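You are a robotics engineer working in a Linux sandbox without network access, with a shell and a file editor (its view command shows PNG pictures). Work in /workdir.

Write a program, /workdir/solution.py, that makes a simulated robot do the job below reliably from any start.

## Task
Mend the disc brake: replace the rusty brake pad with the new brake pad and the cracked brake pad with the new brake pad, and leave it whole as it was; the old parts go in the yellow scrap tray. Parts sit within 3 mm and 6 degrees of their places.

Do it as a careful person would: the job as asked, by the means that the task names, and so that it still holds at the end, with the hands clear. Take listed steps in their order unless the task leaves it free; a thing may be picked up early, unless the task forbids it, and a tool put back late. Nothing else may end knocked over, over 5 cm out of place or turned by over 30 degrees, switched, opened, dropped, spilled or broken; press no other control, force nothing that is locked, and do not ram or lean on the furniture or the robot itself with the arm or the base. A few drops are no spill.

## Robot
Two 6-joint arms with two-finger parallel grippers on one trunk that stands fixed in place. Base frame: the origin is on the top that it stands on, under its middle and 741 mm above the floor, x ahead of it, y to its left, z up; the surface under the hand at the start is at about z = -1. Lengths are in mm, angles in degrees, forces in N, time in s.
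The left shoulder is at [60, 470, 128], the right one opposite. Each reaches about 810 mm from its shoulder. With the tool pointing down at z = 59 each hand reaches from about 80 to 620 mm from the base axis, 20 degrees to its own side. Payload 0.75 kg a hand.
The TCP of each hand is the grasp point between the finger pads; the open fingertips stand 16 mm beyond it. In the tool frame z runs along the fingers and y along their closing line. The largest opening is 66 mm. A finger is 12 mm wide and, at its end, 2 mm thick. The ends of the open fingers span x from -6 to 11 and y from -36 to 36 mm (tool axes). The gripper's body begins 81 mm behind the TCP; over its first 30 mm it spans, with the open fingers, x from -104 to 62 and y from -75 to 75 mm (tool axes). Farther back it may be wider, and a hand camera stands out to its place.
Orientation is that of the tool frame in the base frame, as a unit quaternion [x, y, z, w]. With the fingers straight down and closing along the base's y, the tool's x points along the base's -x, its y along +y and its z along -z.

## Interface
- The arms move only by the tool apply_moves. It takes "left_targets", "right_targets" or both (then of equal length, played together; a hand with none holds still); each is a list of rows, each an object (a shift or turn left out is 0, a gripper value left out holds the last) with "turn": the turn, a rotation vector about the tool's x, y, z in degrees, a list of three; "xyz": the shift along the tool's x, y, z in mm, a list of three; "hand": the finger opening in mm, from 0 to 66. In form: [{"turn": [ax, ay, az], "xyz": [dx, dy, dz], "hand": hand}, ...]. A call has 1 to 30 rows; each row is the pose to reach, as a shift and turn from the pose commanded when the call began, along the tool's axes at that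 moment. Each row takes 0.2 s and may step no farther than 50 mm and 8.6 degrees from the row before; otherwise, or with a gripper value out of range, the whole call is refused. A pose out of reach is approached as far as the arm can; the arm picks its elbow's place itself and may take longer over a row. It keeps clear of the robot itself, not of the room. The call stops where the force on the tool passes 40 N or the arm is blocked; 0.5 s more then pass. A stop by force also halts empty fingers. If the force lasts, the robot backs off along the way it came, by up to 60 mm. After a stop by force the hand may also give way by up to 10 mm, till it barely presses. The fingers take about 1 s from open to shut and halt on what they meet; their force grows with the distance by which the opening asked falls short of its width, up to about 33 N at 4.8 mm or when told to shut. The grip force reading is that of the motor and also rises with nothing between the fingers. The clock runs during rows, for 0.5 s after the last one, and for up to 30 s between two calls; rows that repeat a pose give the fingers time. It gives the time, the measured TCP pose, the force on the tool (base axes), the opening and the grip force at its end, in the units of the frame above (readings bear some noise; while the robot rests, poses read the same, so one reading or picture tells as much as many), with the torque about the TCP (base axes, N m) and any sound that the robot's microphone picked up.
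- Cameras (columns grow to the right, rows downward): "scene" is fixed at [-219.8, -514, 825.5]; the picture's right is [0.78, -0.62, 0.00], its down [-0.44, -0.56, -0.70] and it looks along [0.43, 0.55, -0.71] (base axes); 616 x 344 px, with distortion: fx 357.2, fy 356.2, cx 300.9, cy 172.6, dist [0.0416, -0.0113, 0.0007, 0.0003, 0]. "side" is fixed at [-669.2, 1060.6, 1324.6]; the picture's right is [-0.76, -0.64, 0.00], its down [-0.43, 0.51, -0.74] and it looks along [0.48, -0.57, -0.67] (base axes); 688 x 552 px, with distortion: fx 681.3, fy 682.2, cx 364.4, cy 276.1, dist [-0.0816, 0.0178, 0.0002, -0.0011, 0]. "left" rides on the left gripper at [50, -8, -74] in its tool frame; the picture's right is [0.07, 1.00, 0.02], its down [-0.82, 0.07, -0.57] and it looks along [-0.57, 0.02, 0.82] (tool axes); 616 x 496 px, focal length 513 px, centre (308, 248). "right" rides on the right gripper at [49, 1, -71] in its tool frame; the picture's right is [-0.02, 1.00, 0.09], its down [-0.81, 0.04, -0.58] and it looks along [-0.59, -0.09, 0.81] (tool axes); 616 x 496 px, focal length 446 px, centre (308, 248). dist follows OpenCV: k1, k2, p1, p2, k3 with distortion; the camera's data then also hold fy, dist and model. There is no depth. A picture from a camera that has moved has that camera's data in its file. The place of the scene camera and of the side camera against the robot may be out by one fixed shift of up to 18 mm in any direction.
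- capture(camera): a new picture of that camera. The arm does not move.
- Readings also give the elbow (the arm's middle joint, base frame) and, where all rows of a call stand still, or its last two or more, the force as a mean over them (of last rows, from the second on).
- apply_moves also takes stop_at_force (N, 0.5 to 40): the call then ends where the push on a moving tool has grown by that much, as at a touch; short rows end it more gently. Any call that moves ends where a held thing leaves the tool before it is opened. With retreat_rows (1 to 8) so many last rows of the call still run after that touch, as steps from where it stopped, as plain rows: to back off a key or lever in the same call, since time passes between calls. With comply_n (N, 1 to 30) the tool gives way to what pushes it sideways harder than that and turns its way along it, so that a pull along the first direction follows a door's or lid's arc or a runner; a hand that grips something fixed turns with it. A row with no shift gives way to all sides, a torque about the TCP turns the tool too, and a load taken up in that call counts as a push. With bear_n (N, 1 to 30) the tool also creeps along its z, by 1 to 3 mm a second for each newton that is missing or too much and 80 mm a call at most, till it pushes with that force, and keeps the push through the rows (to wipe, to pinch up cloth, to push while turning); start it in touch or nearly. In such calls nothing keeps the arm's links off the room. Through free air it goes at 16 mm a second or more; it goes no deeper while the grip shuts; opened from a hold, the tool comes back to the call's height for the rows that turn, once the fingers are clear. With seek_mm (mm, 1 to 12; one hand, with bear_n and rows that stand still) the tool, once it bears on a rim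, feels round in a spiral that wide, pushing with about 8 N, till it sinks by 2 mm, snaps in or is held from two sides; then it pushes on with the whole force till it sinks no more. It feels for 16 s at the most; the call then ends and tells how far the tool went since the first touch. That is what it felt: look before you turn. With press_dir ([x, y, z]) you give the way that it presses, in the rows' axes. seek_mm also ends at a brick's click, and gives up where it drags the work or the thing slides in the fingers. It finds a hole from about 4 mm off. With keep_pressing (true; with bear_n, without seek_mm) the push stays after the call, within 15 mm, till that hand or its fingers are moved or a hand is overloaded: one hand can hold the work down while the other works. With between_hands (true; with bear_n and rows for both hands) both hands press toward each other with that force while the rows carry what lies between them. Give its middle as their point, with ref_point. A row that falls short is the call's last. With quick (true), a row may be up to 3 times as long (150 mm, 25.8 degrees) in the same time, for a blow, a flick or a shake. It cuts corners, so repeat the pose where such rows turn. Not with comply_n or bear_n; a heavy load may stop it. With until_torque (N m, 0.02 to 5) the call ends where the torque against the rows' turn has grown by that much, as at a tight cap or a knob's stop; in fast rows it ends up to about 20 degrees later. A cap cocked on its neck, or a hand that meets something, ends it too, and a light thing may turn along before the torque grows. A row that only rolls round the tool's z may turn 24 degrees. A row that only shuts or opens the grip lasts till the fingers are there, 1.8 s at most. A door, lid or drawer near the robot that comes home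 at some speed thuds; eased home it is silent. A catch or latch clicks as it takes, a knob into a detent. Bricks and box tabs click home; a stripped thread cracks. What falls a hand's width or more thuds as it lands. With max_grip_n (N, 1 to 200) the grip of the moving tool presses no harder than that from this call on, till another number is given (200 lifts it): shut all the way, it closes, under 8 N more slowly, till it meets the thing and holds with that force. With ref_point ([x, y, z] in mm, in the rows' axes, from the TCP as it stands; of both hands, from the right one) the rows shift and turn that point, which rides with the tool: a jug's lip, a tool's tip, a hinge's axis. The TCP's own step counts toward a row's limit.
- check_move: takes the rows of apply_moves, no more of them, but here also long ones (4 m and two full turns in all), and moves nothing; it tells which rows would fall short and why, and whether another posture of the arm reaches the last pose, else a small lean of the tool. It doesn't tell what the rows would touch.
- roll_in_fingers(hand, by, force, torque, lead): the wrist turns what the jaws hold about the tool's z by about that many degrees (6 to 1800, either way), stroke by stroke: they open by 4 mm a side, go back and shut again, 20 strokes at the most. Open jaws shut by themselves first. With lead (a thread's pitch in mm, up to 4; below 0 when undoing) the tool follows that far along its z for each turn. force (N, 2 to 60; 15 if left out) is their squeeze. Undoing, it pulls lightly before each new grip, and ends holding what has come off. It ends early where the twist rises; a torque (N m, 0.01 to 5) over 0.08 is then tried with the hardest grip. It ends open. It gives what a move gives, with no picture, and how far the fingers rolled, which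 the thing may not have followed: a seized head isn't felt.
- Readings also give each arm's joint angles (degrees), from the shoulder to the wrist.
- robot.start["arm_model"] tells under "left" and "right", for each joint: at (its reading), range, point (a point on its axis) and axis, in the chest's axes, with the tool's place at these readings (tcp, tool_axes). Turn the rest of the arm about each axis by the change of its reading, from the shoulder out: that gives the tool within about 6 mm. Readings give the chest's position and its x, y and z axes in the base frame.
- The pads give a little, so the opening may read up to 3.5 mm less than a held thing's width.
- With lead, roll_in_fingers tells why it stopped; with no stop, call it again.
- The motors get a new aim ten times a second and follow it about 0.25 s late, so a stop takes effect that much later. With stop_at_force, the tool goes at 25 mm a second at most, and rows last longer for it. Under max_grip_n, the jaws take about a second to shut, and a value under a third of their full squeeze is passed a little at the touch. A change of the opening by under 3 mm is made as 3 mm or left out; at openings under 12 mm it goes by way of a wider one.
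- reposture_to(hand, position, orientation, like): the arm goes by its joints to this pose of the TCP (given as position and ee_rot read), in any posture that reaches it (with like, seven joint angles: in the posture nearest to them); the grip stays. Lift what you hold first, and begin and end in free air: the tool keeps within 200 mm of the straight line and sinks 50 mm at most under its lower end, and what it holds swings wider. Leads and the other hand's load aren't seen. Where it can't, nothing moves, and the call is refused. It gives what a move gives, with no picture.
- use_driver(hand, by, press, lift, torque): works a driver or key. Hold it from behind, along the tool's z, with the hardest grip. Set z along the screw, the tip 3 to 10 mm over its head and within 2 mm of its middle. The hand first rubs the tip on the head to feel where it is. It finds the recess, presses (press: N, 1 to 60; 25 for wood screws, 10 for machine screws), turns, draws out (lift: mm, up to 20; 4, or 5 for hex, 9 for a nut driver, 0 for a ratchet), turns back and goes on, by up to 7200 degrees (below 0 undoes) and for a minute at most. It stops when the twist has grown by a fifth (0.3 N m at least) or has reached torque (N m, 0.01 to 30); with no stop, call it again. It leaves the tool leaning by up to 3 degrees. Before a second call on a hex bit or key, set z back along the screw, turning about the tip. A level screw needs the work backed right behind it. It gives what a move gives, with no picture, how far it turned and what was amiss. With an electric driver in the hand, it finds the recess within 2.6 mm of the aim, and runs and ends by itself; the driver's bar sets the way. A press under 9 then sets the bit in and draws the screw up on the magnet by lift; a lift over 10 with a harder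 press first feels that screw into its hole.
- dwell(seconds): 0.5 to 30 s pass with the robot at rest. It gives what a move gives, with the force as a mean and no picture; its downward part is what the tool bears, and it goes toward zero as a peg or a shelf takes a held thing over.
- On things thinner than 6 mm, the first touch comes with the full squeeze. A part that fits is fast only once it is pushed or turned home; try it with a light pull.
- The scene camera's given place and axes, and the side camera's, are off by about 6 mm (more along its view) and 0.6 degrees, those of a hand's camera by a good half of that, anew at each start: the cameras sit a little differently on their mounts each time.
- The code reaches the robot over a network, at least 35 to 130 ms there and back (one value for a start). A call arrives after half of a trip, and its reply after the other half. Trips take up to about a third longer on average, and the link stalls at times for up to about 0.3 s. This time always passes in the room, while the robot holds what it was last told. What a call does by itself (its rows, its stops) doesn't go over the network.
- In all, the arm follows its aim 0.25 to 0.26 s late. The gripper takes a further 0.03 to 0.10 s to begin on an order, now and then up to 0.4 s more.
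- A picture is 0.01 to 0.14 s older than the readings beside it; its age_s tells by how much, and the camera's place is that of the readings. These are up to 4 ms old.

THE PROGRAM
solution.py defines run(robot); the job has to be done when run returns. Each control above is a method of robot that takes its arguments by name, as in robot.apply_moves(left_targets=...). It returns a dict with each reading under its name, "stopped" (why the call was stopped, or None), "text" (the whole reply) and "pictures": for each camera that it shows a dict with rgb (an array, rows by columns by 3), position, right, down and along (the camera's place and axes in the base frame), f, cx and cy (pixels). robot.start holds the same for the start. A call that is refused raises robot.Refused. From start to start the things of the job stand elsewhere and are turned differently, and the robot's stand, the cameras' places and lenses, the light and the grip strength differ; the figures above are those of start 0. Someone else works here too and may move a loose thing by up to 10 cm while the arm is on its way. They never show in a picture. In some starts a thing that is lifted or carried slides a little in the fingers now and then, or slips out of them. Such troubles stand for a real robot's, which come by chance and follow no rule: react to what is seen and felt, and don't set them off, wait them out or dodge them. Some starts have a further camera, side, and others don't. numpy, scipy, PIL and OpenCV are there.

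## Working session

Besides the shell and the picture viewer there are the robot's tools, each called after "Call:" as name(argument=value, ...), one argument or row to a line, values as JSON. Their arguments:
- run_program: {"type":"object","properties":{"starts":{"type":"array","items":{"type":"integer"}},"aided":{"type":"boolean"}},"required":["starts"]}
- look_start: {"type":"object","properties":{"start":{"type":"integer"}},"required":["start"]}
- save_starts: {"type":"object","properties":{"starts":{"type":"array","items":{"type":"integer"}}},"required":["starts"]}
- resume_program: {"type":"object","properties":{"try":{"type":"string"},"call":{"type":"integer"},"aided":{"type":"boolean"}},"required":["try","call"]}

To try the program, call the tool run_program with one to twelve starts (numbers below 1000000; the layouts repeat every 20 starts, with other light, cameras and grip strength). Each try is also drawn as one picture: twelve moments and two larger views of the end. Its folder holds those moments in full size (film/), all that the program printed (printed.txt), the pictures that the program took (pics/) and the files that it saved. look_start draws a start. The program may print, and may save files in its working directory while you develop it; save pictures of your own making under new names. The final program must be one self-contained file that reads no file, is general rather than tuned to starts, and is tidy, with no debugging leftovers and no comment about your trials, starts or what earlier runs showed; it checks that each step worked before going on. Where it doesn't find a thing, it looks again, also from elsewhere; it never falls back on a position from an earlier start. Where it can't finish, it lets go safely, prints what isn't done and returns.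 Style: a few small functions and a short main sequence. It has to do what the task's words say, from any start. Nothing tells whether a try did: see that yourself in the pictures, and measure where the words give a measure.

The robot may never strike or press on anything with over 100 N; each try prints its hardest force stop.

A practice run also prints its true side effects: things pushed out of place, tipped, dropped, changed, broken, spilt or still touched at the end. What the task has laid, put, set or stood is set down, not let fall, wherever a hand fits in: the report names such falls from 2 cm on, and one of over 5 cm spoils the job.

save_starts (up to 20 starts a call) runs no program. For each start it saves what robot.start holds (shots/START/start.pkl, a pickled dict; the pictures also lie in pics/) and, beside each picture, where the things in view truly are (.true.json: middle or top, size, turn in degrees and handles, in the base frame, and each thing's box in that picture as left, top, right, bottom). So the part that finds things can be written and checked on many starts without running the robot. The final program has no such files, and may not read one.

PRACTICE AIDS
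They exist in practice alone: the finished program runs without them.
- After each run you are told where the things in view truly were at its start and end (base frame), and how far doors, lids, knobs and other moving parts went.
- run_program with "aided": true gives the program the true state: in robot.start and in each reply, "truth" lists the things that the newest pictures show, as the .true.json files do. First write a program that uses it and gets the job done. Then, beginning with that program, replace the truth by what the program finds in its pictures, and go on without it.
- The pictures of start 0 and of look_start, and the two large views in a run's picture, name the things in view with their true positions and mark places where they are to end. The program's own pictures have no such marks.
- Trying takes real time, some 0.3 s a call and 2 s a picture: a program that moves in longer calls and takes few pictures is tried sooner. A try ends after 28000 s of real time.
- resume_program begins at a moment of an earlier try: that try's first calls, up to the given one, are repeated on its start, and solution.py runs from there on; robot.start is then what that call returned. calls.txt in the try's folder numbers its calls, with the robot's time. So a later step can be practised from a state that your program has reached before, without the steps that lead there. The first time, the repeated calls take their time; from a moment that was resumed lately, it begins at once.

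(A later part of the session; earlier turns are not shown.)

```bash
cd /workdir && ls . dev runs && cat dev/p1_geom.py dev/p2_shapes.py dev/p3_vision.py
```

```text
.:
dev
pics
runs
shots
solution.py
start0

dev:
ba0.py
base0.py
dbg.py
last.sh
mont.py
p1_geom.py
p2_shapes.py
p3_vision.py
p4_arm.py
show.py
t1.py
t2.py
t3.py
t4.py
util.py
x1.py
x2.py
zoom.py

runs:
002_start19
003_start7
004_start7
005_start7
006_start7
007_start7
"""Mends a disc brake: cover off, pin out, old pads to the tray, new pads in, pin in, cover on.

Poses are 4 x 4 matrices, lengths mm, angles degrees. The brake's frame has its origin in the middle
of the caliper's top, x along the pin from head to tip, and z up.
"""
import cv2
import numpy as np
from scipy.spatial import ConvexHull
from scipy.spatial.transform import Rotation

inv, norm = np.linalg.inv, np.linalg.norm


# ---------------------------------------------------------------- poses

def pose(shift=(0, 0, 0), turn=(0, 0, 0)):
    T = np.eye(4)
    T[:3, :3] = Rotation.from_rotvec(np.array(turn, float), degrees=True).as_matrix()
    T[:3, 3] = shift
    return T


def at(x=0, y=0, z=0):
    return pose((x, y, z))


def rot(x=0, y=0, z=0):
    return pose(turn=(x, y, z))


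def six(T):
    """Shift and rotation vector of a pose."""
    return np.r_[T[:3, 3], Rotation.from_matrix(T[:3, :3]).as_rotvec(degrees=True)]


def unsix(v):
    return pose(v[:3], v[3:])


def apply(T, points):
    return np.asarray(points, float) @ T[:3, :3].T + T[:3, 3]


def unit(v):
    return v / np.maximum(norm(v, axis=-1, keepdims=True), 1e-9)


# ---------------------------------------------------------------- shapes

class Shape:
    """Convex solids with points along their edges. Blanks only hide things; lines are drawn on faces."""

    def __init__(self, solids, blanks=(), lines=(), scale=1.0, step=1.5):
        self.planes, corners, edges = [], [], []
        for k, solid in enumerate([*solids, *blanks]):
            hull = ConvexHull(np.array(solid, float) * scale)
            self.planes.append(np.unique(hull.equations.round(5), axis=0))
            if k < len(solids):
                for a, b in ((a, b) for a, near in enumerate(hull.neighbors) for b in near if a < b):
                    na, nb = hull.equations[[a, b], :3]
                    if na @ nb < 0.9999:
                        edges.append((*np.intersect1d(hull.simplices[a], hull.simplices[b]) + len(corners), na, nb))
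                corners += list(hull.points)
        for line, normal in lines:
            edges += [(len(corners) + i, len(corners) + i + 1, normal, normal) for i in range(len(line) - 1)]
            corners += list(np.array(line, float) * scale)
        self.corners = np.array(corners)
        rows = []
        for i, j, na, nb in edges:
            a, b = self.corners[i], self.corners[j]
            n = int(np.clip(round(norm(b - a) / step), 1, 45))
            rows += [np.r_[a + (b - a) * t, unit(b - a), na, nb, i, j, t] for t in (np.arange(n) + 0.5) / n]
        self.points, self.ways, self.na, self.nb, self.ijt = np.split(np.array(rows), 5, axis=1)
        bend = (self.na * self.nb).sum(1)
        self.sharp = (bend < 0.88) | (bend > 0.9999)

    def hides(self, eye, points):
        """Which of the points the solids hide from the eye."""
        hidden = np.zeros(len(points), bool)
        for planes in self.planes:
            height = planes[:, :3] @ eye + planes[:, 3]
            slope = (points - eye) @ planes[:, :3].T + 1e-9
            t = -height / slope
            hidden |= np.where(slope < 0, t, 0).max(1, initial=0) < np.where(slope > 0, t, 1).min(1, initial=1)
        return hidden

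    def outline(self, eye):
        """Indices of the edge points that show from the eye."""
        to_eye = unit(eye - self.points)
        a, b = (self.na * to_eye).sum(1) > 0, (self.nb * to_eye).sum(1) > 0
        i = np.flatnonzero((a ^ b) | (a & b & self.sharp))
        return i[~self.hides(eye, self.points[i] + 0.6 * to_eye[i] + 0.05 * (self.na[i] + self.nb[i]))]


def box(x, y, z):
    """Corners of a box; each span is a pair, or one number for a half width."""
    x, y, z = (s if np.ndim(s) else (-s, s) for s in (x, y, z))
    return [(a, b, c) for a in x for b in y for c in z]


def slab(x, half):
    """A prism along x, from the half of its (y, z) profile."""
    return [(a, s * y, z) for a in x for s in (-1, 1) for y, z in half]


def rod(x, radius, y=0.0, z=0.0, sides=20):
    """A prism or cone along x, with a corner on top."""
    angles = np.arange(sides) * 2 * np.pi / sides
    return [(a, y + r * np.sin(t), z + r * np.cos(t)) for a, r in zip(x, np.broadcast_to(radius, len(x))) for t in angles]


def square(x, y, z):
    """The outline of a level rectangle, as a line of a Shape."""
    return [(-x, -y, z), (x, -y, z), (x, y, z), (-x, y, z), (-x, -y, z)], (0, 0, 1)


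D = dict(cx=40.72, ty=50.43, sy=60.04, sz=-9.97, ly=60.01, lz=-36.12, by=38.53, bz=-52.66, px=67.58, py=139.95, pz=-127.21, tz=-136.,
         dx=4.89, dr=108.21, dz=-108.20, pisx=49.46, pisr=21.78, pisz=-26.85, bx0=25.03, bx1=34.83, br=8.71, az=9.49, nx=31., ny=-48.5, nz=10.8,
         vx=23.59, vy=35.6, vz=32.96, wx=21.20, wy=14.76, h0=-59.62, h1=-44.13, hr=8.29, kr=4.27,
         t0=15.26, t1=19.73, tw=10.71, tc=7.77, tt=54.92, tcz=50.84, pw=27., ps=3., pc=24., psz=0., lw=25., lt=0., lx=5.8, pb=-40.5,
         fa=8.60, fb=-1.36, fo=1.50, fix=-13.75, fiy=2.88, fox=17.32, foy=18.04, boy=47.5, boz=-24., box=45., kx0=47., kx1=55., ky=45., kz=-20.)


def finger_shapes(opening):
    """The fingers in the tool frame: their outline as the hand's camera sees it, and their bulk."""
    def pair(points):
        return [(np.array(points) + [0, opening / 2, 0]) * [1, s, 1] for s in (-1, 1)]

    rim = [(-13.75, 2.88, -25), (-1.36, 0, 16), (8.6, 0, 16), (8.6, 1.5, 16), (17.32, 18.04, -25)]
    middle = box((-14.7, 18.6), (2, 19), (-25,))
    bulk = [middle + box((-2.2, 9.4), (-0.7, 2.2), (16.7,)), middle + box((-24, 21.5), (4.5, 31), (-42, -62)),
            box((10, 22.3), (4.5, 30), (-37.5, -60))]
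    return (Shape([], lines=[(line, (0.6, 0, -0.8)) for line in pair(rim)], step=0.5),
            Shape([solid for points in bulk for solid in pair(points)], step=100))


def caliper_shape(s):
    body = slab((-D['cx'], D['cx']), [(D['ty'], 0), (D['sy'], D['sz']), (D['ly'], D['lz']), (D['by'], D['bz'])])
    plate = box(D['px'], D['py'], (D['tz'], D['pz']))
    disc = slab((-D['dx'], D['dx']), [(D['dr'] * np.cos(t), D['dz'] + D['dr'] * np.sin(t)) for t in np.radians(np.arange(0, 90, 6))])
    pistons = [rod((k * D['cx'], k * D['pisx']), D['pisr'], z=D['pisz'], sides=32) for k in (-1, 1)]
    bosses = [rod((k * D['bx0'], k * D['bx1']), D['br'], z=D['az']) for k in (-1, 1)]
    blanks = [rod((-D['box'], -D['cx']), 7, k * D['boy'], D['boz'], 8) for k in (-1, 1)]
    blanks += [box((D['kx0'], D['kx1']), D['ky'], (D['pz'], D['kz'])), box((27, 35), (-52.5, -44.5), (0, 11.5)), rod((-30, 0), 58, 0, -126, 12)]
    return Shape([body, plate, disc, *pistons, *bosses], blanks, scale=s)


def cover_shape(s):
    return Shape([box(D['vx'], D['vy'], (0, D['vz']))], lines=[square(D['wx'], D['wy'], D['vz'])], scale=s)


def pin_shape(s):
    return Shape([rod((D['h0'], D['h1']), D['hr'], z=D['az'], sides=6), rod((D['h1'], -D['bx1']), D['kr'], z=D['az'])], scale=s, step=0.7)


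def pad_shape(s):
    x = (-D['t1'], -D['t0'])
    tab = slab(x, [(D['tw'], D['ps'] - 1), (D['tw'], D['tcz']), (D['tc'], D['tt'])])
    back = slab(x, [(D['pc'], D['ps']), (D['pw'], D['psz']), (D['pw'], D['pb'] + 3), (D['pc'], D['pb'])])
    lining = box((-D['t0'], -D['lx']), D['lw'], (D['pb'] + 2, D['lt']))
    return Shape([tab, back], [lining], scale=s, step=1.0)


# ---------------------------------------------------------------- fitting shapes to pictures

class View:
    """A picture, free of distortion, with its camera's pose in the base frame as it was read."""

    def __init__(self, picture):
        self.f, self.centre = picture["f"], np.array([picture["cx"] - 0.5, picture["cy"] - 0.5])
        self.rgb = np.ascontiguousarray(picture["rgb"], np.uint8)
        if "dist" in picture:
            lens = np.array([[self.f, 0, self.centre[0]], [0, self.f, self.centre[1]], [0, 0, 1]])
            given = lens * [1, picture.get("fy", self.f) / self.f, 1]
            self.rgb = cv2.undistort(self.rgb, given, np.array(picture["dist"], float), None, lens)
        self.pose = np.eye(4)
        self.pose[:3, :3] = Rotation.from_matrix(np.c_[picture["right"], picture["down"], picture["along"]]).as_matrix()
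        self.pose[:3, 3] = picture["position"]
        self.size = np.array(self.rgb.shape[1::-1])
        self.smooth = np.sqrt(cv2.GaussianBlur(self.rgb.astype(np.float32), (0, 0), 0.8) + 8) * 16
        self.grain = 0.5 + float(np.median(norm(self.smooth[:, 2:] - self.smooth[:, :-2], axis=2))) / 2
        self.maps = {}

    def project(self, points):
        return points[..., :2] / np.maximum(points[..., 2:], 1) * self.f + self.centre

    def rays(self, pixels):
        xy = (np.asarray(pixels, float) - self.centre) / self.f
        return np.concatenate([xy, np.ones_like(xy[..., :1])], axis=-1)

    def sample(self, pixels):
        return cv2.remap(self.smooth, pixels.astype(np.float32), None, cv2.INTER_LINEAR, borderMode=cv2.BORDER_REPLICATE)

    def outline(self, parts, X, screens=(), margin=-4):
        """The visible edge points of parts [(shape, pose)] of a body at X in the camera, and their directions."""
        found = []
        for k, (shape, T) in enumerate(parts):
            i = shape.outline(inv(X @ T)[:3, 3])
            points = apply(X @ T, shape.points[i])
            pixels = self.project(points)
            keep = (points[:, 2] > 15) & (pixels > -margin).all(1) & (pixels < self.size - 1 + margin).all(1)
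            for other, Y in [(s, X @ U) for n, (s, U) in enumerate(parts) if n != k] + list(screens):
                keep[keep] = ~other.hides(inv(Y)[:3, 3], apply(inv(Y), points[keep] - 0.6 * unit(points[keep])))
            found.append(np.c_[apply(T, shape.points[i[keep]]), shape.ways[i[keep]] @ T[:3, :3].T, np.full(keep.sum(), k), i[keep]])
        found = np.vstack(found)
        self.ids = found[:, 6:].astype(int)
        return found[:, :3], found[:, 3:6]

    def normals(self, points, ways):
        along = unit(self.project(points + 0.2 * ways) - self.project(points))
        return along[:, ::-1] * [1, -1]

    def crossings(self, pixels, normals, reach):
        """Where edges of the picture cross each normal, and how clear they are (0 to 1)."""
        t = np.arange(-reach - 2, reach + 3.0)
        line = pixels[:, None] + t[None, :, None] * normals[:, None]
        side = (normals[:, ::-1] * [1, -1])[:, None]
        a, b, c = (self.sample(line + k * side) for k in (-2, 0, 2))
        mean = (a + b + c) / 3
        g = norm(mean[:, 2:] - mean[:, :-2], axis=2) / 2
        lo, mid, hi = g[:, :-2], g[:, 1:-1], g[:, 2:]
        clear = np.maximum(mid - 0.8 * self.grain - norm(a - c, axis=2)[:, 2:-2] / 4, 0) * ((mid >= lo) & (mid > hi))
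        return t[2:-2] + np.clip(0.5 * (hi - lo) / np.maximum(2 * mid - lo - hi, 1e-3), -1, 1), clear / (clear + 1.5 * self.grain)

    def edge_maps(self, cell):
        """For eight directions, how near each cell of the picture is to an edge of that direction."""
        if cell not in self.maps:
            soft = cv2.GaussianBlur(self.smooth, (0, 0), 0.9)
            gy, gx = np.gradient(soft, axis=(0, 1))
            maps = []
            for t in np.arange(8) * np.pi / 8:
                g = norm(gx * np.cos(t) + gy * np.sin(t), axis=2) - 2 * norm(gy * np.cos(t) - gx * np.sin(t), axis=2)
                g = np.maximum(g - 0.3 * self.grain, 0).astype(np.float32)
                g = cv2.dilate(g / (g + 1.5 * self.grain), np.ones((cell | 1, cell | 1), np.uint8))
                maps.append(cv2.GaussianBlur(g, (0, 0), 0.6 * cell)[::cell, ::cell])
            self.maps[cell] = np.array(maps) - 0.7 * np.mean(maps, axis=0)
        return self.maps[cell]


class Fit:
    """The pose of a body in a camera, drawn from a guess onto the picture's edges.

    spread gives the guess's uncertainty along and about the axes of pivot (a pose in the camera).
    """

    def __init__(self, view, parts, guess, spread, pivot=None, screens=()):
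        self.view, self.parts, self.screens = view, parts, screens
        self.pivot = guess if pivot is None else pivot
        self.body, self.spread = inv(self.pivot) @ guess, np.array(spread, float)
        self.change, self.score, self.share, self.count = np.zeros(6), -1e9, 0.0, 0

    def placed(self, change):
        return self.pivot @ unsix(change * self.spread) @ self.body

    @property
    def pose(self):
        return self.placed(self.change)

    def slopes(self, change, points):
        pixels = self.view.project(apply(self.placed(change), points))
        moved = [self.view.project(apply(self.placed(change + 0.01 * e), points)) for e in np.eye(6)]
        return pixels, (np.stack(moved, axis=2) - pixels[..., None]) / 0.01

    def refine(self, change=None, widths=(5, 3, 2, 1.2, 0.8)):
        """Descends from one start, and keeps the result if it is the best so far."""
        change = self.change if change is None else change
        for k, width in enumerate(widths):
            X = self.placed(change)
            if k % 2 == 0:
                points, ways = self.view.outline(self.parts, X, self.screens)
            if len(points) < 12:
                return self
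            normals = self.view.normals(apply(X, points), ways @ X[:3, :3].T)
            pixels, slopes = self.slopes(change, points)
            slopes = np.einsum("nc,nck->nk", normals, slopes)
            where, clear = self.view.crossings(pixels, normals, int(3 * width + 2))
            step = np.zeros(6)
            for _ in range(8):
                pull = clear * np.exp(-0.5 * ((where - (slopes @ step)[:, None]) / width) ** 2)
                total = pull.sum(1) + 1e-9
                weight = pull.max(1) / (1 + width ** 2)
                self.firmness = slopes.T @ (slopes * weight[:, None]) + np.eye(6)
                step = np.linalg.solve(self.firmness, slopes.T @ (weight * (pull * where).sum(1) / total) - change)
            change = change + step
        score = (pull.max(1) - 0.12).sum() - 0.5 * change @ change
        if score > self.score:
            self.change, self.score, self.count = change, score, len(points)
            self.share = (pull.max(1) > 0.2).mean()
        return self

    def search(self, tries=12, starts=4, cell=3):
        """Slides the outlines of several likely poses over the picture, and refines the best matches."""
        maps = self.view.edge_maps(cell)
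        rng, found = np.random.default_rng(0), []
        for k in range(tries):
            change = rng.normal(size=6) * (0.9 if k else 0)
            X = self.placed(change)
            points, ways = self.view.outline(self.parts, X, self.screens, margin=20)
            if len(points) < 12:
                continue
            count = len(points)
            points, ways = points[::count // 250 + 1], ways[::count // 250 + 1]
            pixels, slopes = self.slopes(change, points)
            slope = slopes.mean(0)
            normals = self.view.normals(apply(X, points), ways @ X[:3, :3].T)
            turns = np.round(np.arctan2(normals[:, 1], normals[:, 0]) * 8 / np.pi).astype(int) % 8
            r = int(np.clip(2.5 * norm(slope, axis=1).max(), 6, 150) / cell)
            padded = np.pad(maps, ((0, 0), (2 * r + 1, 2 * r + 1), (2 * r + 1, 2 * r + 1)))
            cells = np.round((pixels - slope @ change) / cell).astype(int)
            cells = np.clip(cells, -r - 1, np.array(maps.shape[:0:-1]) + r) + r + 1
            match = sum(padded[t, v:v + 2 * r + 1, u:u + 2 * r + 1] for t, (u, v) in zip(turns, cells)) * count / len(points)
            for _ in range(2):
                v, u = np.unravel_index(match.argmax(), match.shape)
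                best = change
                for _ in range(2):
                    now = self.view.project(apply(self.placed(best), points)).mean(0) - pixels.mean(0)
                    best = best + np.linalg.pinv(slope, 0.02) @ (np.array([u - r, v - r]) * cell - slope @ change - now)
                found.append((match[v, u] - 0.5 * best @ best, best))
                match[max(v - 3, 0):v + 4, max(u - 3, 0):u + 5] = -1e9
        for _, change in sorted(found, key=lambda f: -f[0])[:starts]:
            self.refine(change, (7, 5, 3, 2, 1.2, 0.8) if cell > 2 else (3, 2, 1.2, 0.8))
        return self.refine()
```

```bash
cd /workdir && cat dev/p4_arm.py dev/x1.py dev/x2.py dev/dbg.py dev/last.sh dev/show.py dev/util.py
```

```text
# ---------------------------------------------------------------- the arms

DOWN = rot(y=180)
OPEN = 66.0
UPPER_ARM, FOREARM, HAND = (59.55, 300.0), 300.0, 199.8
JOINT_RANGE = np.array([(-170, 170), (-98, 66), (24, 172), (-170, 170), (12, 122), (-170, 170)])
STIFFNESS = np.array([1.3, 4.2, 3.9, 1.2, 1.3, 0.3])  # N m per degree
STICK = np.array([0.05, 0.05, 0.07, 0.12, 0.1, 0.25])  # smaller errors of a joint are left alone


class Trouble(Exception):
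    """A step did not work out."""


class Arm:
    """Moves one soft arm. Its poses are as the motors read them; joints all count as the right arm's do."""

    def __init__(self, robot, side):
        self.robot, self.side = robot, side
        self.shoulder = np.add(robot.start["arm_model"][side]["point"][1], np.round(robot.start["chest position"]))
        self.read(robot.start)
        self.command = self.pose
        self.lag = np.outer((-1, 1), (0.3, 0.6, 0.5, 0.2, 0.25, 0.3))  # the command's lead, going back and forth

    def read(self, reply):
        self.pose = at(*reply[self.side + "_position"])
        self.pose[:3, :3] = Rotation.from_quat(reply[self.side + "_ee_rot"]).as_matrix()
        self.opening = reply[self.side + "_grip_width"]
        self.force = np.array(reply[self.side + "_force"])

    def joints(self, T):
        x, y, z = apply(T, (0, 0, -HAND)) - self.shoulder
        a, b, crook = norm(UPPER_ARM), FOREARM, np.arctan2(*UPPER_ARM)
        d = np.clip(norm((x, y, z)), 10, a + b - 1e-6)
        lift = np.arctan2(np.hypot(x, y), z) - np.arccos((d * d + a * a - b * b) / (2 * a * d)) - crook
        q = np.degrees([np.arctan2(y, x), lift, np.arccos((d * d - a * a - b * b) / (2 * a * b)) + crook])
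        R = inv(rot(z=q[0]) @ rot(y=q[1] + q[2])) @ T
        wrist = np.arctan2([R[1, 2], np.hypot(R[0, 2], R[1, 2]), R[2, 1]], [R[0, 2], R[2, 2], -R[2, 0]])
        return np.r_[q, np.degrees(wrist)]

    def tool(self, q):
        return (at(*self.shoulder) @ rot(z=q[0]) @ rot(y=q[1]) @ pose((UPPER_ARM[0], 0, UPPER_ARM[1]), (0, q[2], 0))
                @ pose((0, 0, FOREARM), (0, 0, q[3])) @ rot(y=q[4]) @ pose((0, 0, HAND), (0, 0, q[5])))

    def room(self, *poses):
        """The least that any joint has left to its limit at these poses."""
        q = np.array([self.joints(T) for T in poses])
        return min((q - JOINT_RANGE[:, 0]).min(), (JOINT_RANGE[:, 1] - q).min())

    def wind_up(self, q, force):
        """How far the joints' commands must lead for the tool to push with this force."""
        here = self.tool(q)[:3, 3]
        levers = np.array([self.tool(q + 0.1 * e)[:3, 3] - here for e in np.eye(6)]) / np.radians(0.1) / 1000
        return levers @ force / STIFFNESS

    def send(self, poses, hand=None, **options):
        """Plays commanded poses; False if the robot stopped early."""
        fine, last = [], self.command
        for T in poses:
            step = six(inv(last) @ T)
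            n = int(max(norm(step[:3]) / 45, norm(step[3:]) / 8)) + 1
            fine += [last @ unsix(step * k / n) for k in range(1, n + 1)]
            last = T
        for first in range(0, len(fine), 20):
            chunk = fine[first:first + 20]
            steps = [six(inv(self.command) @ T) for T in chunk]
            rows = [{"xyz": s[:3].tolist(), "turn": s[3:].tolist(), **({} if hand is None else {"hand": float(hand)})} for s in steps]
            reply = self.robot.apply_moves(**{self.side + "_targets": rows}, **options)
            self.read(reply)
            self.command = self.pose if reply["stopped"] else chunk[-1]
            if reply["stopped"]:
                return False
        return True

    def glide(self, goal, pace=30.0, force=None, hand=None, urge=0.0):
        """Goes straight to a pose, pace mm a row, with each joint's command led against its friction.

        With a force, the tool is taken to be in touch, and pushes with it.
        """
        q0, q1 = self.joints(self.pose), self.joints(goal)
        if self.room(goal) < -3:
            raise Trouble(f"the {self.side} arm does not reach {goal[:3, 3].round()}")
        n = int(max(norm(goal[:3, 3] - self.pose[:3, 3]) / pace, abs(q1 - q0).max() / 7)) + 1
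        path = [q0]
        for t in np.arange(1, n + 1) / n:
            T = self.tool(q0 + (q1 - q0) * t)
            straight = at(*(self.pose * (1 - t) + goal * t - T)[:3, 3]) @ T
            path.append(self.joints(straight if self.room(straight) > -3 else T))
        way, poses = np.zeros(6), []
        for before, q in zip(path, path[1:]):
            way = np.clip(way + (q - before) / STICK, -1, 1)
            lead = self.lag.mean(0) + way ** 3 * (np.ptp(self.lag, axis=0) / 2 + urge)
            poses.append(self.tool(q + lead + (0 if force is None else self.wind_up(q, force))))
        went = self.send(poses, hand)
        if went and force is None:
            q = self.joints(self.pose)
            for j in np.flatnonzero((abs(way) == 1) & ((n > 1) | (way * (q - q0) > 0.1))):
                miss = np.clip((q1 + lead - q)[j] - self.lag[int(way[j] > 0), j], -0.6, 0.6)
                self.lag[:, j] += miss * np.array((0.2, 0.45) if way[j] > 0 else (0.45, 0.2))
            self.lag = np.sort(self.lag, axis=0)
        return went

    def go(self, goal, within=0.7, pace=30.0, hand=None, point=(0, 0, 0), loose=(0, 0, 0)):
        """Goes to a pose through free air, and corrects until a point of the tool is there.

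        An error along the direction loose counts less. Returns the error that is left.
        """
        urge, loose = np.zeros(6), np.array(loose)
        for k in range(12):
            before = self.joints(goal) - self.joints(self.pose)
            if not self.glide(goal, pace, hand=hand, urge=urge):
                raise Trouble(f"the {self.side} arm was stopped")
            after = self.joints(goal) - self.joints(self.pose)
            stuck = (abs(before) > STICK) & (after * np.sign(before) > 0.6 * abs(before))
            urge = np.where(stuck, np.minimum(urge + 0.07, 0.4), 0)
            off = apply(self.pose, point) - apply(goal, point)
            error = max(norm(off - 0.6 * loose * (off @ loose)), 0.9 * norm(six(inv(goal) @ self.pose)[3:]))
            if error < within * (1 + 0.06 * k):
                break
        return error

    def rest(self, hand=None, rows=1):
        """Stays where it is, with no strain on the joints."""
        self.send([self.tool(self.joints(self.pose) + self.lag.mean(0))] * rows, hand)

    def fingers(self, opening):
        self.rest(opening, 4)

    def shove(self, way, length, most, step=5.0, start=None):
        """Goes along a line against what resists it, with no more force than most; returns how far it got."""
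        start = self.pose if start is None else start
        reach = done = (self.pose - start)[:3, 3] @ way
        stalls = 0
        while done < length - 1 and stalls < 2:
            q = self.joints(self.pose)
            give = (self.tool(q + self.wind_up(q, way)) - self.pose)[:3, 3] @ way
            ahead = min(done + step, length)
            reach = min(max(reach, done) + step, ahead + most * give)
            force = max(reach - done - step, 0) / give
            self.glide(at(*way * ahead) @ start, step / 2 + 0.1, force=way * force)
            gain = (self.pose - start)[:3, 3] @ way - done
            done += gain
            stalls += reach > ahead + most * give - 0.01 and gain < 0.5
            print('   shove', self.robot.n, round(force, 1), round(done, 1), (self.pose - start)[:3, 3] - way * done, six(self.pose @ inv(start))[3:], self.force, self.opening) #D
        self.rest()
        return done


class Hand(Arm):
    def __init__(self, robot, side):
        super().__init__(robot, side)
        v = self.snap()
        f = Fit(v, [(finger_shapes(self.opening)[0], at())], inv(v.pose) @ self.pose, [2, 2, 4, .25, .25, .25], at()).search()
        self.mount = f.pose; print(side, 'mount', f.change * f.spread, f.share)
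    def snap(self):
        return View(self.robot.capture(camera=self.side)['pictures'][self.side])
    def look(self, parts, spread=(7, 7, 7, 3, 3, 3)):
        v = self.snap()
        f = Fit(v, parts, self.mount @ inv(self.pose) @ self.B, spread, self.mount, [(finger_shapes(self.opening)[1], self.mount)]).search()
        if f.share > .45: self.B = self.pose @ inv(self.mount) @ f.pose
        print(self.robot.n, 'look', f.change * f.spread, round(f.share, 2), f.count, 'at', (inv(self.B) @ self.pose)[:3, 3])
        LOG.append(dict(name='look', n=self.robot.n, X=f.pose, mount=self.mount, opening=self.opening, T=self.pose, side=self.side))
    def to(self, G, *a, **k):
        n = self.robot.n
        self.go(self.B @ G, *a, **k); self.tell(G, self.robot.n - n)
    def tell(self, G, *a):
        T = inv(self.B) @ self.pose
        print(self.robot.n, self.side, 'to', G[:3, 3], 'off', T[:3, 3] - G[:3, 3], six(T @ inv(G))[3:], 'F', self.B[:3, :3].T @ self.force, 'w', self.opening, *a)
    def send(self, *a, **k):
        r = super().send(*a, **k); LOG.append(dict(name='send', side=self.side, C=self.command, T=self.pose, F=self.force, M=self.robot.last[self.side + '_wrist_torque'])); return r
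def aim(x, y, z, heading, tilt): return at(x, y, z) @ rot(z=heading) @ rot(y=-tilt) @ DOWN
def main(robot):
    R, L = Hand(robot, 'right'), Hand(robot, 'left')
    s = 1.0
    R.B = L.B = at(219.6,-26.4,135)@rot(z=-2)
    cal, pin, p1, p2 = parts = [(caliper_shape(s), at()), (pin_shape(s), at()), (pad_shape(s), at()), (pad_shape(s), rot(z=180))]
    L.to(aim(-70, 115, 75, -70, 25), 5); L.look(parts); R.look(parts)
    for k in range(2): R.to(aim(-70, -50, 90, 20, 10), 9); R.to(aim(-30, 0, 90, -20, -10), 9)
    R.to(aim(-50, 0, 50, 0, 0), 2); R.look(parts)
    G = aim(-48.5, 0, 18, 0, 0)
    R.to(at(z=4) @ G, 2, hand=40); R.look(parts); R.to(G)
    R.fingers(0); R.tell(G); print(R.lag)
    R.shove(-R.B[:3, 0], 61, 35)
    L.snap(); R.snap()
    print([t for t in LOG[-1]['r']['truth'] if 'pin' in t['name']])
    R.fingers(30); L.snap(); R.snap()
    robot.dwell(seconds=30); L.snap()
    print([t for t in LOG[-1]['r']['truth'] if 'pin' in t['name']])
    robot.dwell(seconds=30); robot.dwell(seconds=30); L.snap()
    print([t for t in LOG[-1]['r']['truth'] if 'pin' in t['name']])

import pickle, traceback
np.set_printoptions(precision=2, suppress=True, linewidth=170)
LOG = []
class Spy:
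    def __init__(s, robot): s.r = robot; s.start = robot.start; s.Refused = robot.Refused; s.n = 0; s.last = robot.start
    def __getattr__(s, name):
        def call(**kw):
            r = getattr(s.r, name)(**kw); s.n += 1
            if 'time_s' in r: s.last = r
            e = {k: v for k, v in r.items() if k not in ('pictures', 'text')}
            extra = {k: v for k, v in e.items() if v and not k.startswith(('left', 'right', 'chest', 'time', 'truth', 'taken'))}
            if extra: print('  !! call', s.n, extra)
            LOG.append(dict(n=s.n, name=name, kw=kw, r=e))
            return r
        return call
def run(robot):
    try: main(Spy(robot))
    except Exception: print(traceback.format_exc())
    pickle.dump(LOG, open('log.pkl', 'wb'))
    print(' ' * 3000)
cd /workdir; d=$(ls -d runs/* | tail -1); date; echo $d; cat $d/printed.txt | grep -v '^ *$' | grep -v -e '^left_' -e '^chest'; ls $d/pics | grep png | sed 's/.png//' | tr '\n' ' '
import sys;sys.path.insert(0,'dev')
from util import *
# show.py run cols scale pics...
d=glob.glob(f'runs/{int(sys.argv[1]):03d}_*')[0]
tile([picfile(glob.glob(f'{d}/pics/{int(i):03d}_*.png')[0])['rgb'] for i in sys.argv[4:]],cols=int(sys.argv[2]),k=float(sys.argv[3]),labels=sys.argv[4:])
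import numpy as np,cv2,pickle
np.set_printoptions(precision=2,suppress=True,linewidth=170)
def tile(ims,out='pics/a.png',cols=3,k=1.0,gamma=.7,labels=None):
    ims=[cv2.resize((255*(i/255.)**gamma).astype(np.uint8),None,fx=k,fy=k,interpolation=cv2.INTER_AREA if k<1 else cv2.INTER_CUBIC) for i in ims]
    h=max(i.shape[0] for i in ims);w=max(i.shape[1] for i in ims)
    W=np.zeros((h*-(-len(ims)//cols),w*cols,3),np.uint8)
    for n,i in enumerate(ims):
        cv2.putText(i,str(labels[n] if labels else n),(3,13),0,.45,(255,255,0),1)
        W[n//cols*h:n//cols*h+i.shape[0],n%cols*w:n%cols*w+i.shape[1]]=i
    cv2.imwrite(out,W[...,::-1])
import glob,os
def load(n=3):
    g={}
    for f in sorted(glob.glob('/workdir/dev/p[0-9]_*.py'))[:n]: exec(compile(open(f).read(),f,'exec'),g)
    return g
def draw(view,items,k=1,crop=None,gamma=1):
    im=(255*(view.rgb/255.)**gamma).astype(np.uint8)
    im=cv2.resize(im,None,fx=k,fy=k,interpolation=cv2.INTER_CUBIC)
    for n,(parts,X,scr) in enumerate(items):
        P,_=view.outline(parts,X,scr)
        for u,v in (view.project(P@X[:3,:3].T+X[:3,3])+.5)*k-.5:
            cv2.circle(im,(int(round(u)),int(round(v))),0 if k<1.9 else 1,[(0,255,0),(0,255,255),(255,255,0),(255,0,255)][n%4],-1)
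    if crop: im=im[int(crop[1]*k):int(crop[3]*k),int(crop[0]*k):int(crop[2]*k)]
    return im
def mk(p,R):
    T=np.eye(4);T[:3,:3]=R;T[:3,3]=p;return T
def picfile(f):
    import json
    d=json.load(open(f[:-4]+'.json'));d['rgb']=cv2.imread(f)[...,::-1];return d
def bundle(g,items,keys,widths=(5,4,3,2,1.5,1,1,.8),prior=2.0):
    """items: (fit, builder). adjusts g['D'][keys] and the fits."""
    D=g['D'];ap=g['apply'];cache={}
    for width in widths:
        H=np.eye(len(keys))/prior**2;b=np.zeros(len(keys));back=[];cache={}
        for f,build in items:
            if build not in cache:
                base=build();ds=[]
                for k in keys:
                    D[k]+=.01;ds.append([(ap(T,s.corners)-ap(T0,s0.corners))/.01 for (s,T),(s0,T0) in zip(build(),base)]);D[k]-=.01
                cache[build]=base,ds
            f.parts,ds=cache[build];v=f.view;X=f.pose
            P,W=v.outline(f.parts,X,f.screens);ids=v.ids
            if len(P)<10: back.append(None);continue
            n=v.normals(ap(X,P),W@X[:3,:3].T);px,sl=f.slopes(f.change,P);A=np.einsum('nc,nck->nk',n,sl)
            C=np.zeros((len(P),len(keys)))
            for kk in range(len(keys)):
                dP=np.zeros_like(P)
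                for m,(s,T) in enumerate(f.parts):
                    sel=ids[:,0]==m;ijt=s.ijt[ids[sel,1]];d=ds[kk][m]
                    dP[sel]=d[ijt[:,0].astype(int)]*(1-ijt[:,2:])+d[ijt[:,1].astype(int)]*ijt[:,2:]
                C[:,kk]=((v.project(ap(X,P+.01*dP))-px)*n).sum(1)/.01
            where,clear=v.crossings(px,n,int(3*width+2));pull=clear*np.exp(-.5*(where/width)**2)
            w=pull.max(1)/(1+width**2);r=(pull*where).sum(1)/(pull.sum(1)+1e-9)
            AA=A.T@(A*w[:,None])+np.eye(6);AC=A.T@(C*w[:,None]);Ar=A.T@(w*r)-f.change
            H+=C.T@(C*w[:,None])-AC.T@np.linalg.solve(AA,AC);b+=C.T@(w*r)-AC.T@np.linalg.solve(AA,Ar);back.append((AA,AC,Ar))
            f.share=(pull.max(1)>.2).mean()
        d=np.linalg.solve(H,b)
        for k,x in zip(keys,d):D[k]+=x
        for (f,_),bk in zip(items,back):
            if bk: f.change=f.change+np.linalg.solve(bk[0],bk[2]-bk[1]@d)
    print(', '.join(f'{k}={D[k]:.2f}(±{s:.2f})' for k,s in zip(keys,np.sqrt(np.diag(np.linalg.inv(H))))))
def setD(D,keys):
    import re
    t=open('/workdir/dev/p2_shapes.py').read();a=t.index('D = dict(');b=t.index('\n\n',a);blk=t[a:b]
    for k in keys: blk=re.sub(r'(?<![a-z0-9])'+k+r'=[-0-9.]+',f'{k}={D[k]:.2f}',blk)
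    open('/workdir/dev/p2_shapes.py','w').write(t[:a]+blk+t[b:])
```

```bash
cd /workdir && ls runs/*/ runs/*/pics | head -200; cat shots/7/pics/*scene.true.json; ls shots/7/pics
```

```text
runs/002_start19/:
calls.txt
film
film.png
pics
printed.txt
solution.py

runs/002_start19/pics:
000_left.json
000_left.png
000_right.json
000_right.png
000_scene.json
000_scene.png
000_side.json
000_side.png
002_left.json
002_left.png
004_left.json
004_left.png
007_left.json
007_left.png
009_left.json
009_left.png
011_left.json
011_left.png
013_left.json
013_left.png
016_left.json
016_left.png
019_right.json
019_right.png
022_right.json
022_right.png
024_right.json
024_right.png
026_right.json
026_right.png
029_right.json
029_right.png
031_right.json
031_right.png
033_right.json
033_right.png
036_right.json
036_right.png
040_right.json
040_right.png
042_right.json
042_right.png
045_right.json
045_right.png
047_right.json
047_right.png
049_right.json
049_right.png

runs/003_start7/:
calls.txt
film
film.png
log.pkl
pics
printed.txt
solution.py

runs/003_start7/pics:
000_left.json
000_left.png
000_right.json
000_right.png
000_scene.json
000_scene.png
000_side.json
000_side.png
001_left.json
001_left.png
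002_right.json
002_right.png
004_right.json
004_right.png
006_right.json
006_right.png
009_right.json
009_right.png
011_right.json
011_right.png
013_right.json
013_right.png
016_right.json
016_right.png
018_right.json
018_right.png
021_right.json
021_right.png
023_right.json
023_right.png
026_right.json
026_right.png
029_right.json
029_right.png
033_right.json
033_right.png
036_right.json
036_right.png
039_right.json
039_right.png
043_right.json
043_right.png
046_right.json
046_right.png
049_right.json
049_right.png
052_right.json
052_right.png
056_right.json
056_right.png
059_right.json
059_right.png
062_right.json
062_right.png
066_right.json
066_right.png
069_right.json
069_right.png
072_right.json
072_right.png
075_right.json
075_right.png
079_right.json
079_right.png
082_right.json
082_right.png
085_right.json
085_right.png
089_right.json
089_right.png
092_right.json
092_right.png
095_right.json
095_right.png
098_right.json
098_right.png
102_right.json
102_right.png
105_right.json
105_right.png
108_right.json
108_right.png
112_right.json
112_right.png
115_right.json
115_right.png
118_right.json
118_right.png
121_right.json
121_right.png
125_right.json
125_right.png
128_right.json
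128_right.png
131_right.json
131_right.png
140_right.json
140_right.png
143_right.json
143_right.png
145_right.json
145_right.png
147_right.json
147_right.png
150_right.json
150_right.png
152_right.json
152_right.png
154_right.json
154_right.png
157_right.json
157_right.png
161_right.json
161_right.png
163_right.json
163_right.png
165_right.json
165_right.png
168_right.json
168_right.png
170_right.json
170_right.png
172_right.json
172_right.png

runs/004_start7/:
calls.txt
film
film.png
log.pkl
pics
printed.txt
{"time_s": 0.0, "things": [{"name": "new brake pad", "centre": [160.0, -284.0, 54.0], "size": [54.0, 14.0, 95.0], "yaw": -92.0, "tilt": 0, "foot_top_z": [7.0, 102.0], "box": [390, 103, 409, 132]}, {"name": "new brake pad", "centre": [218.0, -286.0, 54.0], "size": [54.0, 14.0, 95.0], "yaw": -92.0, "tilt": 0, "foot_top_z": [7.0, 102.0], "box": [373, 90, 391, 120]}, {"name": "pad pin", "centre": [209.0, -26.0, 145.0], "size": [14.0, 16.0, 98.0], "yaw": -92.0, "tilt": 90, "foot_top_z": [137.0, 153.0], "box": [307, 137, 336, 161]}, {"name": "pad cover", "centre": [220.0, -26.0, 152.0], "size": [71.0, 47.0, 33.0], "yaw": -92.0, "tilt": 0, "foot_top_z": [136.0, 168.0], "box": [293, 121, 333, 161]}, {"name": "rusty brake pad", "centre": [207.0, -26.0, 142.0], "size": [54.0, 14.0, 95.0], "yaw": -92.0, "tilt": 0, "foot_top_z": [95.0, 190.0], "box": [315, 132, 324, 147]}, {"name": "cracked brake pad", "centre": [232.0, -27.0, 142.0], "size": [54.0, 14.0, 95.0], "yaw": 88.0, "tilt": 0, "foot_top_z": [95.0, 190.0], "box": [303, 123, 317, 142]}, {"name": "yellow scrap tray", "top": [205.0, 268.0, 3.0], "size": [170.0, 132.0], "yaw": -84.0}, {"name": "scrap tray", "centre": [205.0, 268.0, 16.0], "size": [183.0, 144.0, 33.0], "yaw": -84.0, "tilt": 0, "foot_top_z": [-1.0, 32.0], "box":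 [164, 214, 278, 326]}, {"name": "leaflet", "centre": [589.0, 263.0, 127.0], "size": [404.0, 185.0, 255.0], "yaw": -87.0, "tilt": 0, "foot_top_z": [-1.0, 254.0], "box": [-15, 29, 207, 249]}, {"name": "brake cleaner can", "centre": [674.0, 579.0, 99.0], "size": [68.0, 68.0, 200.0], "yaw": -115.0, "tilt": 0, "foot_top_z": [-1.0, 199.0]}]}000_left.json
000_left.png
000_left.true.json
000_right.json
000_right.png
000_right.true.json
000_scene.json
000_scene.png
000_scene.true.json
000_side.json
000_side.png
000_side.true.json
```

View /workdir/start0/pics/000_scene.png

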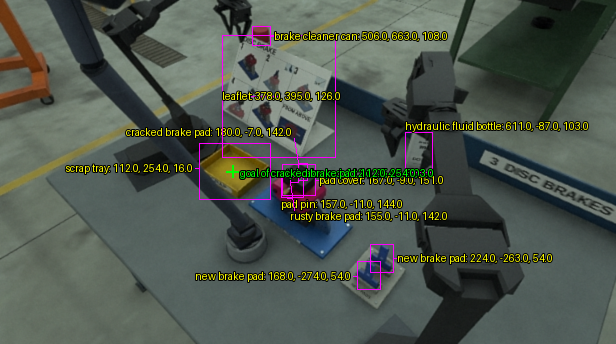

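```bash
cd /workdir && for r in 004 005 006 007; do ls runs/${r}_start7/pics | grep png | sed 's/.png//' | tr '\n' ' '; echo; done; python3 dev/show.py 3 6 0.45 4 6 9 11 13 16 18 21 23 26 29 33 36 39 43 46 49 52 56 59 62 66 69 72 75 79 82 85 89 92
```

```text
000_left 000_right 000_scene 000_side 001_right 002_left 005_left 010_right 020_right 030_right 037_left 039_right 040_left 052_left 053_right 066_right 068_right 072_right 074_right 077_right 079_right 082_right 084_right 
085_right 086_right 087_left 091_left 092_right 099_right 108_right 118_left 121_right 122_left 150_left 151_right 153_left 154_right 157_left 162_left 
086_right 087_right 088_left 125_left 126_right 129_right 140_right 164_left 181_left 182_right 184_left 185_right 188_left 193_left 
086_right 087_right 088_left 091_left 092_right 100_right 102_right 130_left 131_right 133_left 134_right 137_left 142_left 
```

View /workdir/pics/a.png

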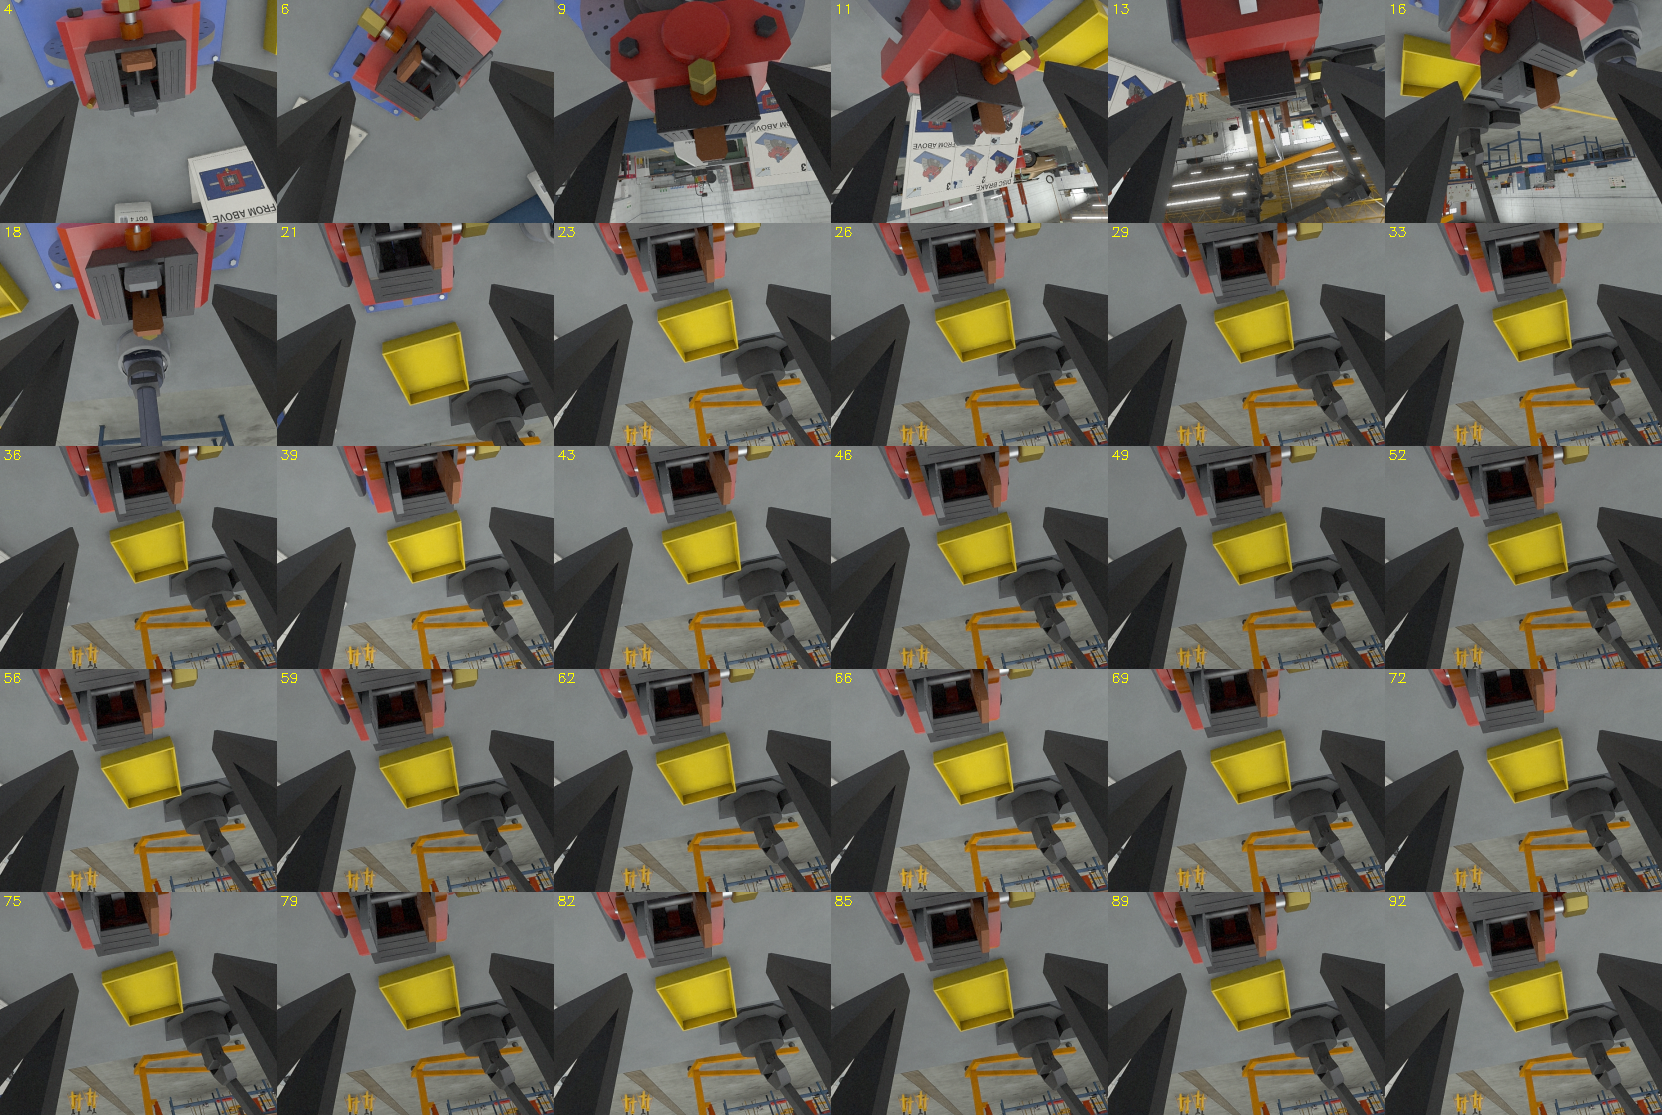

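```bash
cd /workdir && python3 dev/show.py 4 3 0.9 52 74 77 79 82 84; cp pics/a.png pics/b.png; python3 dev/show.py 7 3 0.9 91 100 102 130 131 134
```

```text
(no output)
```

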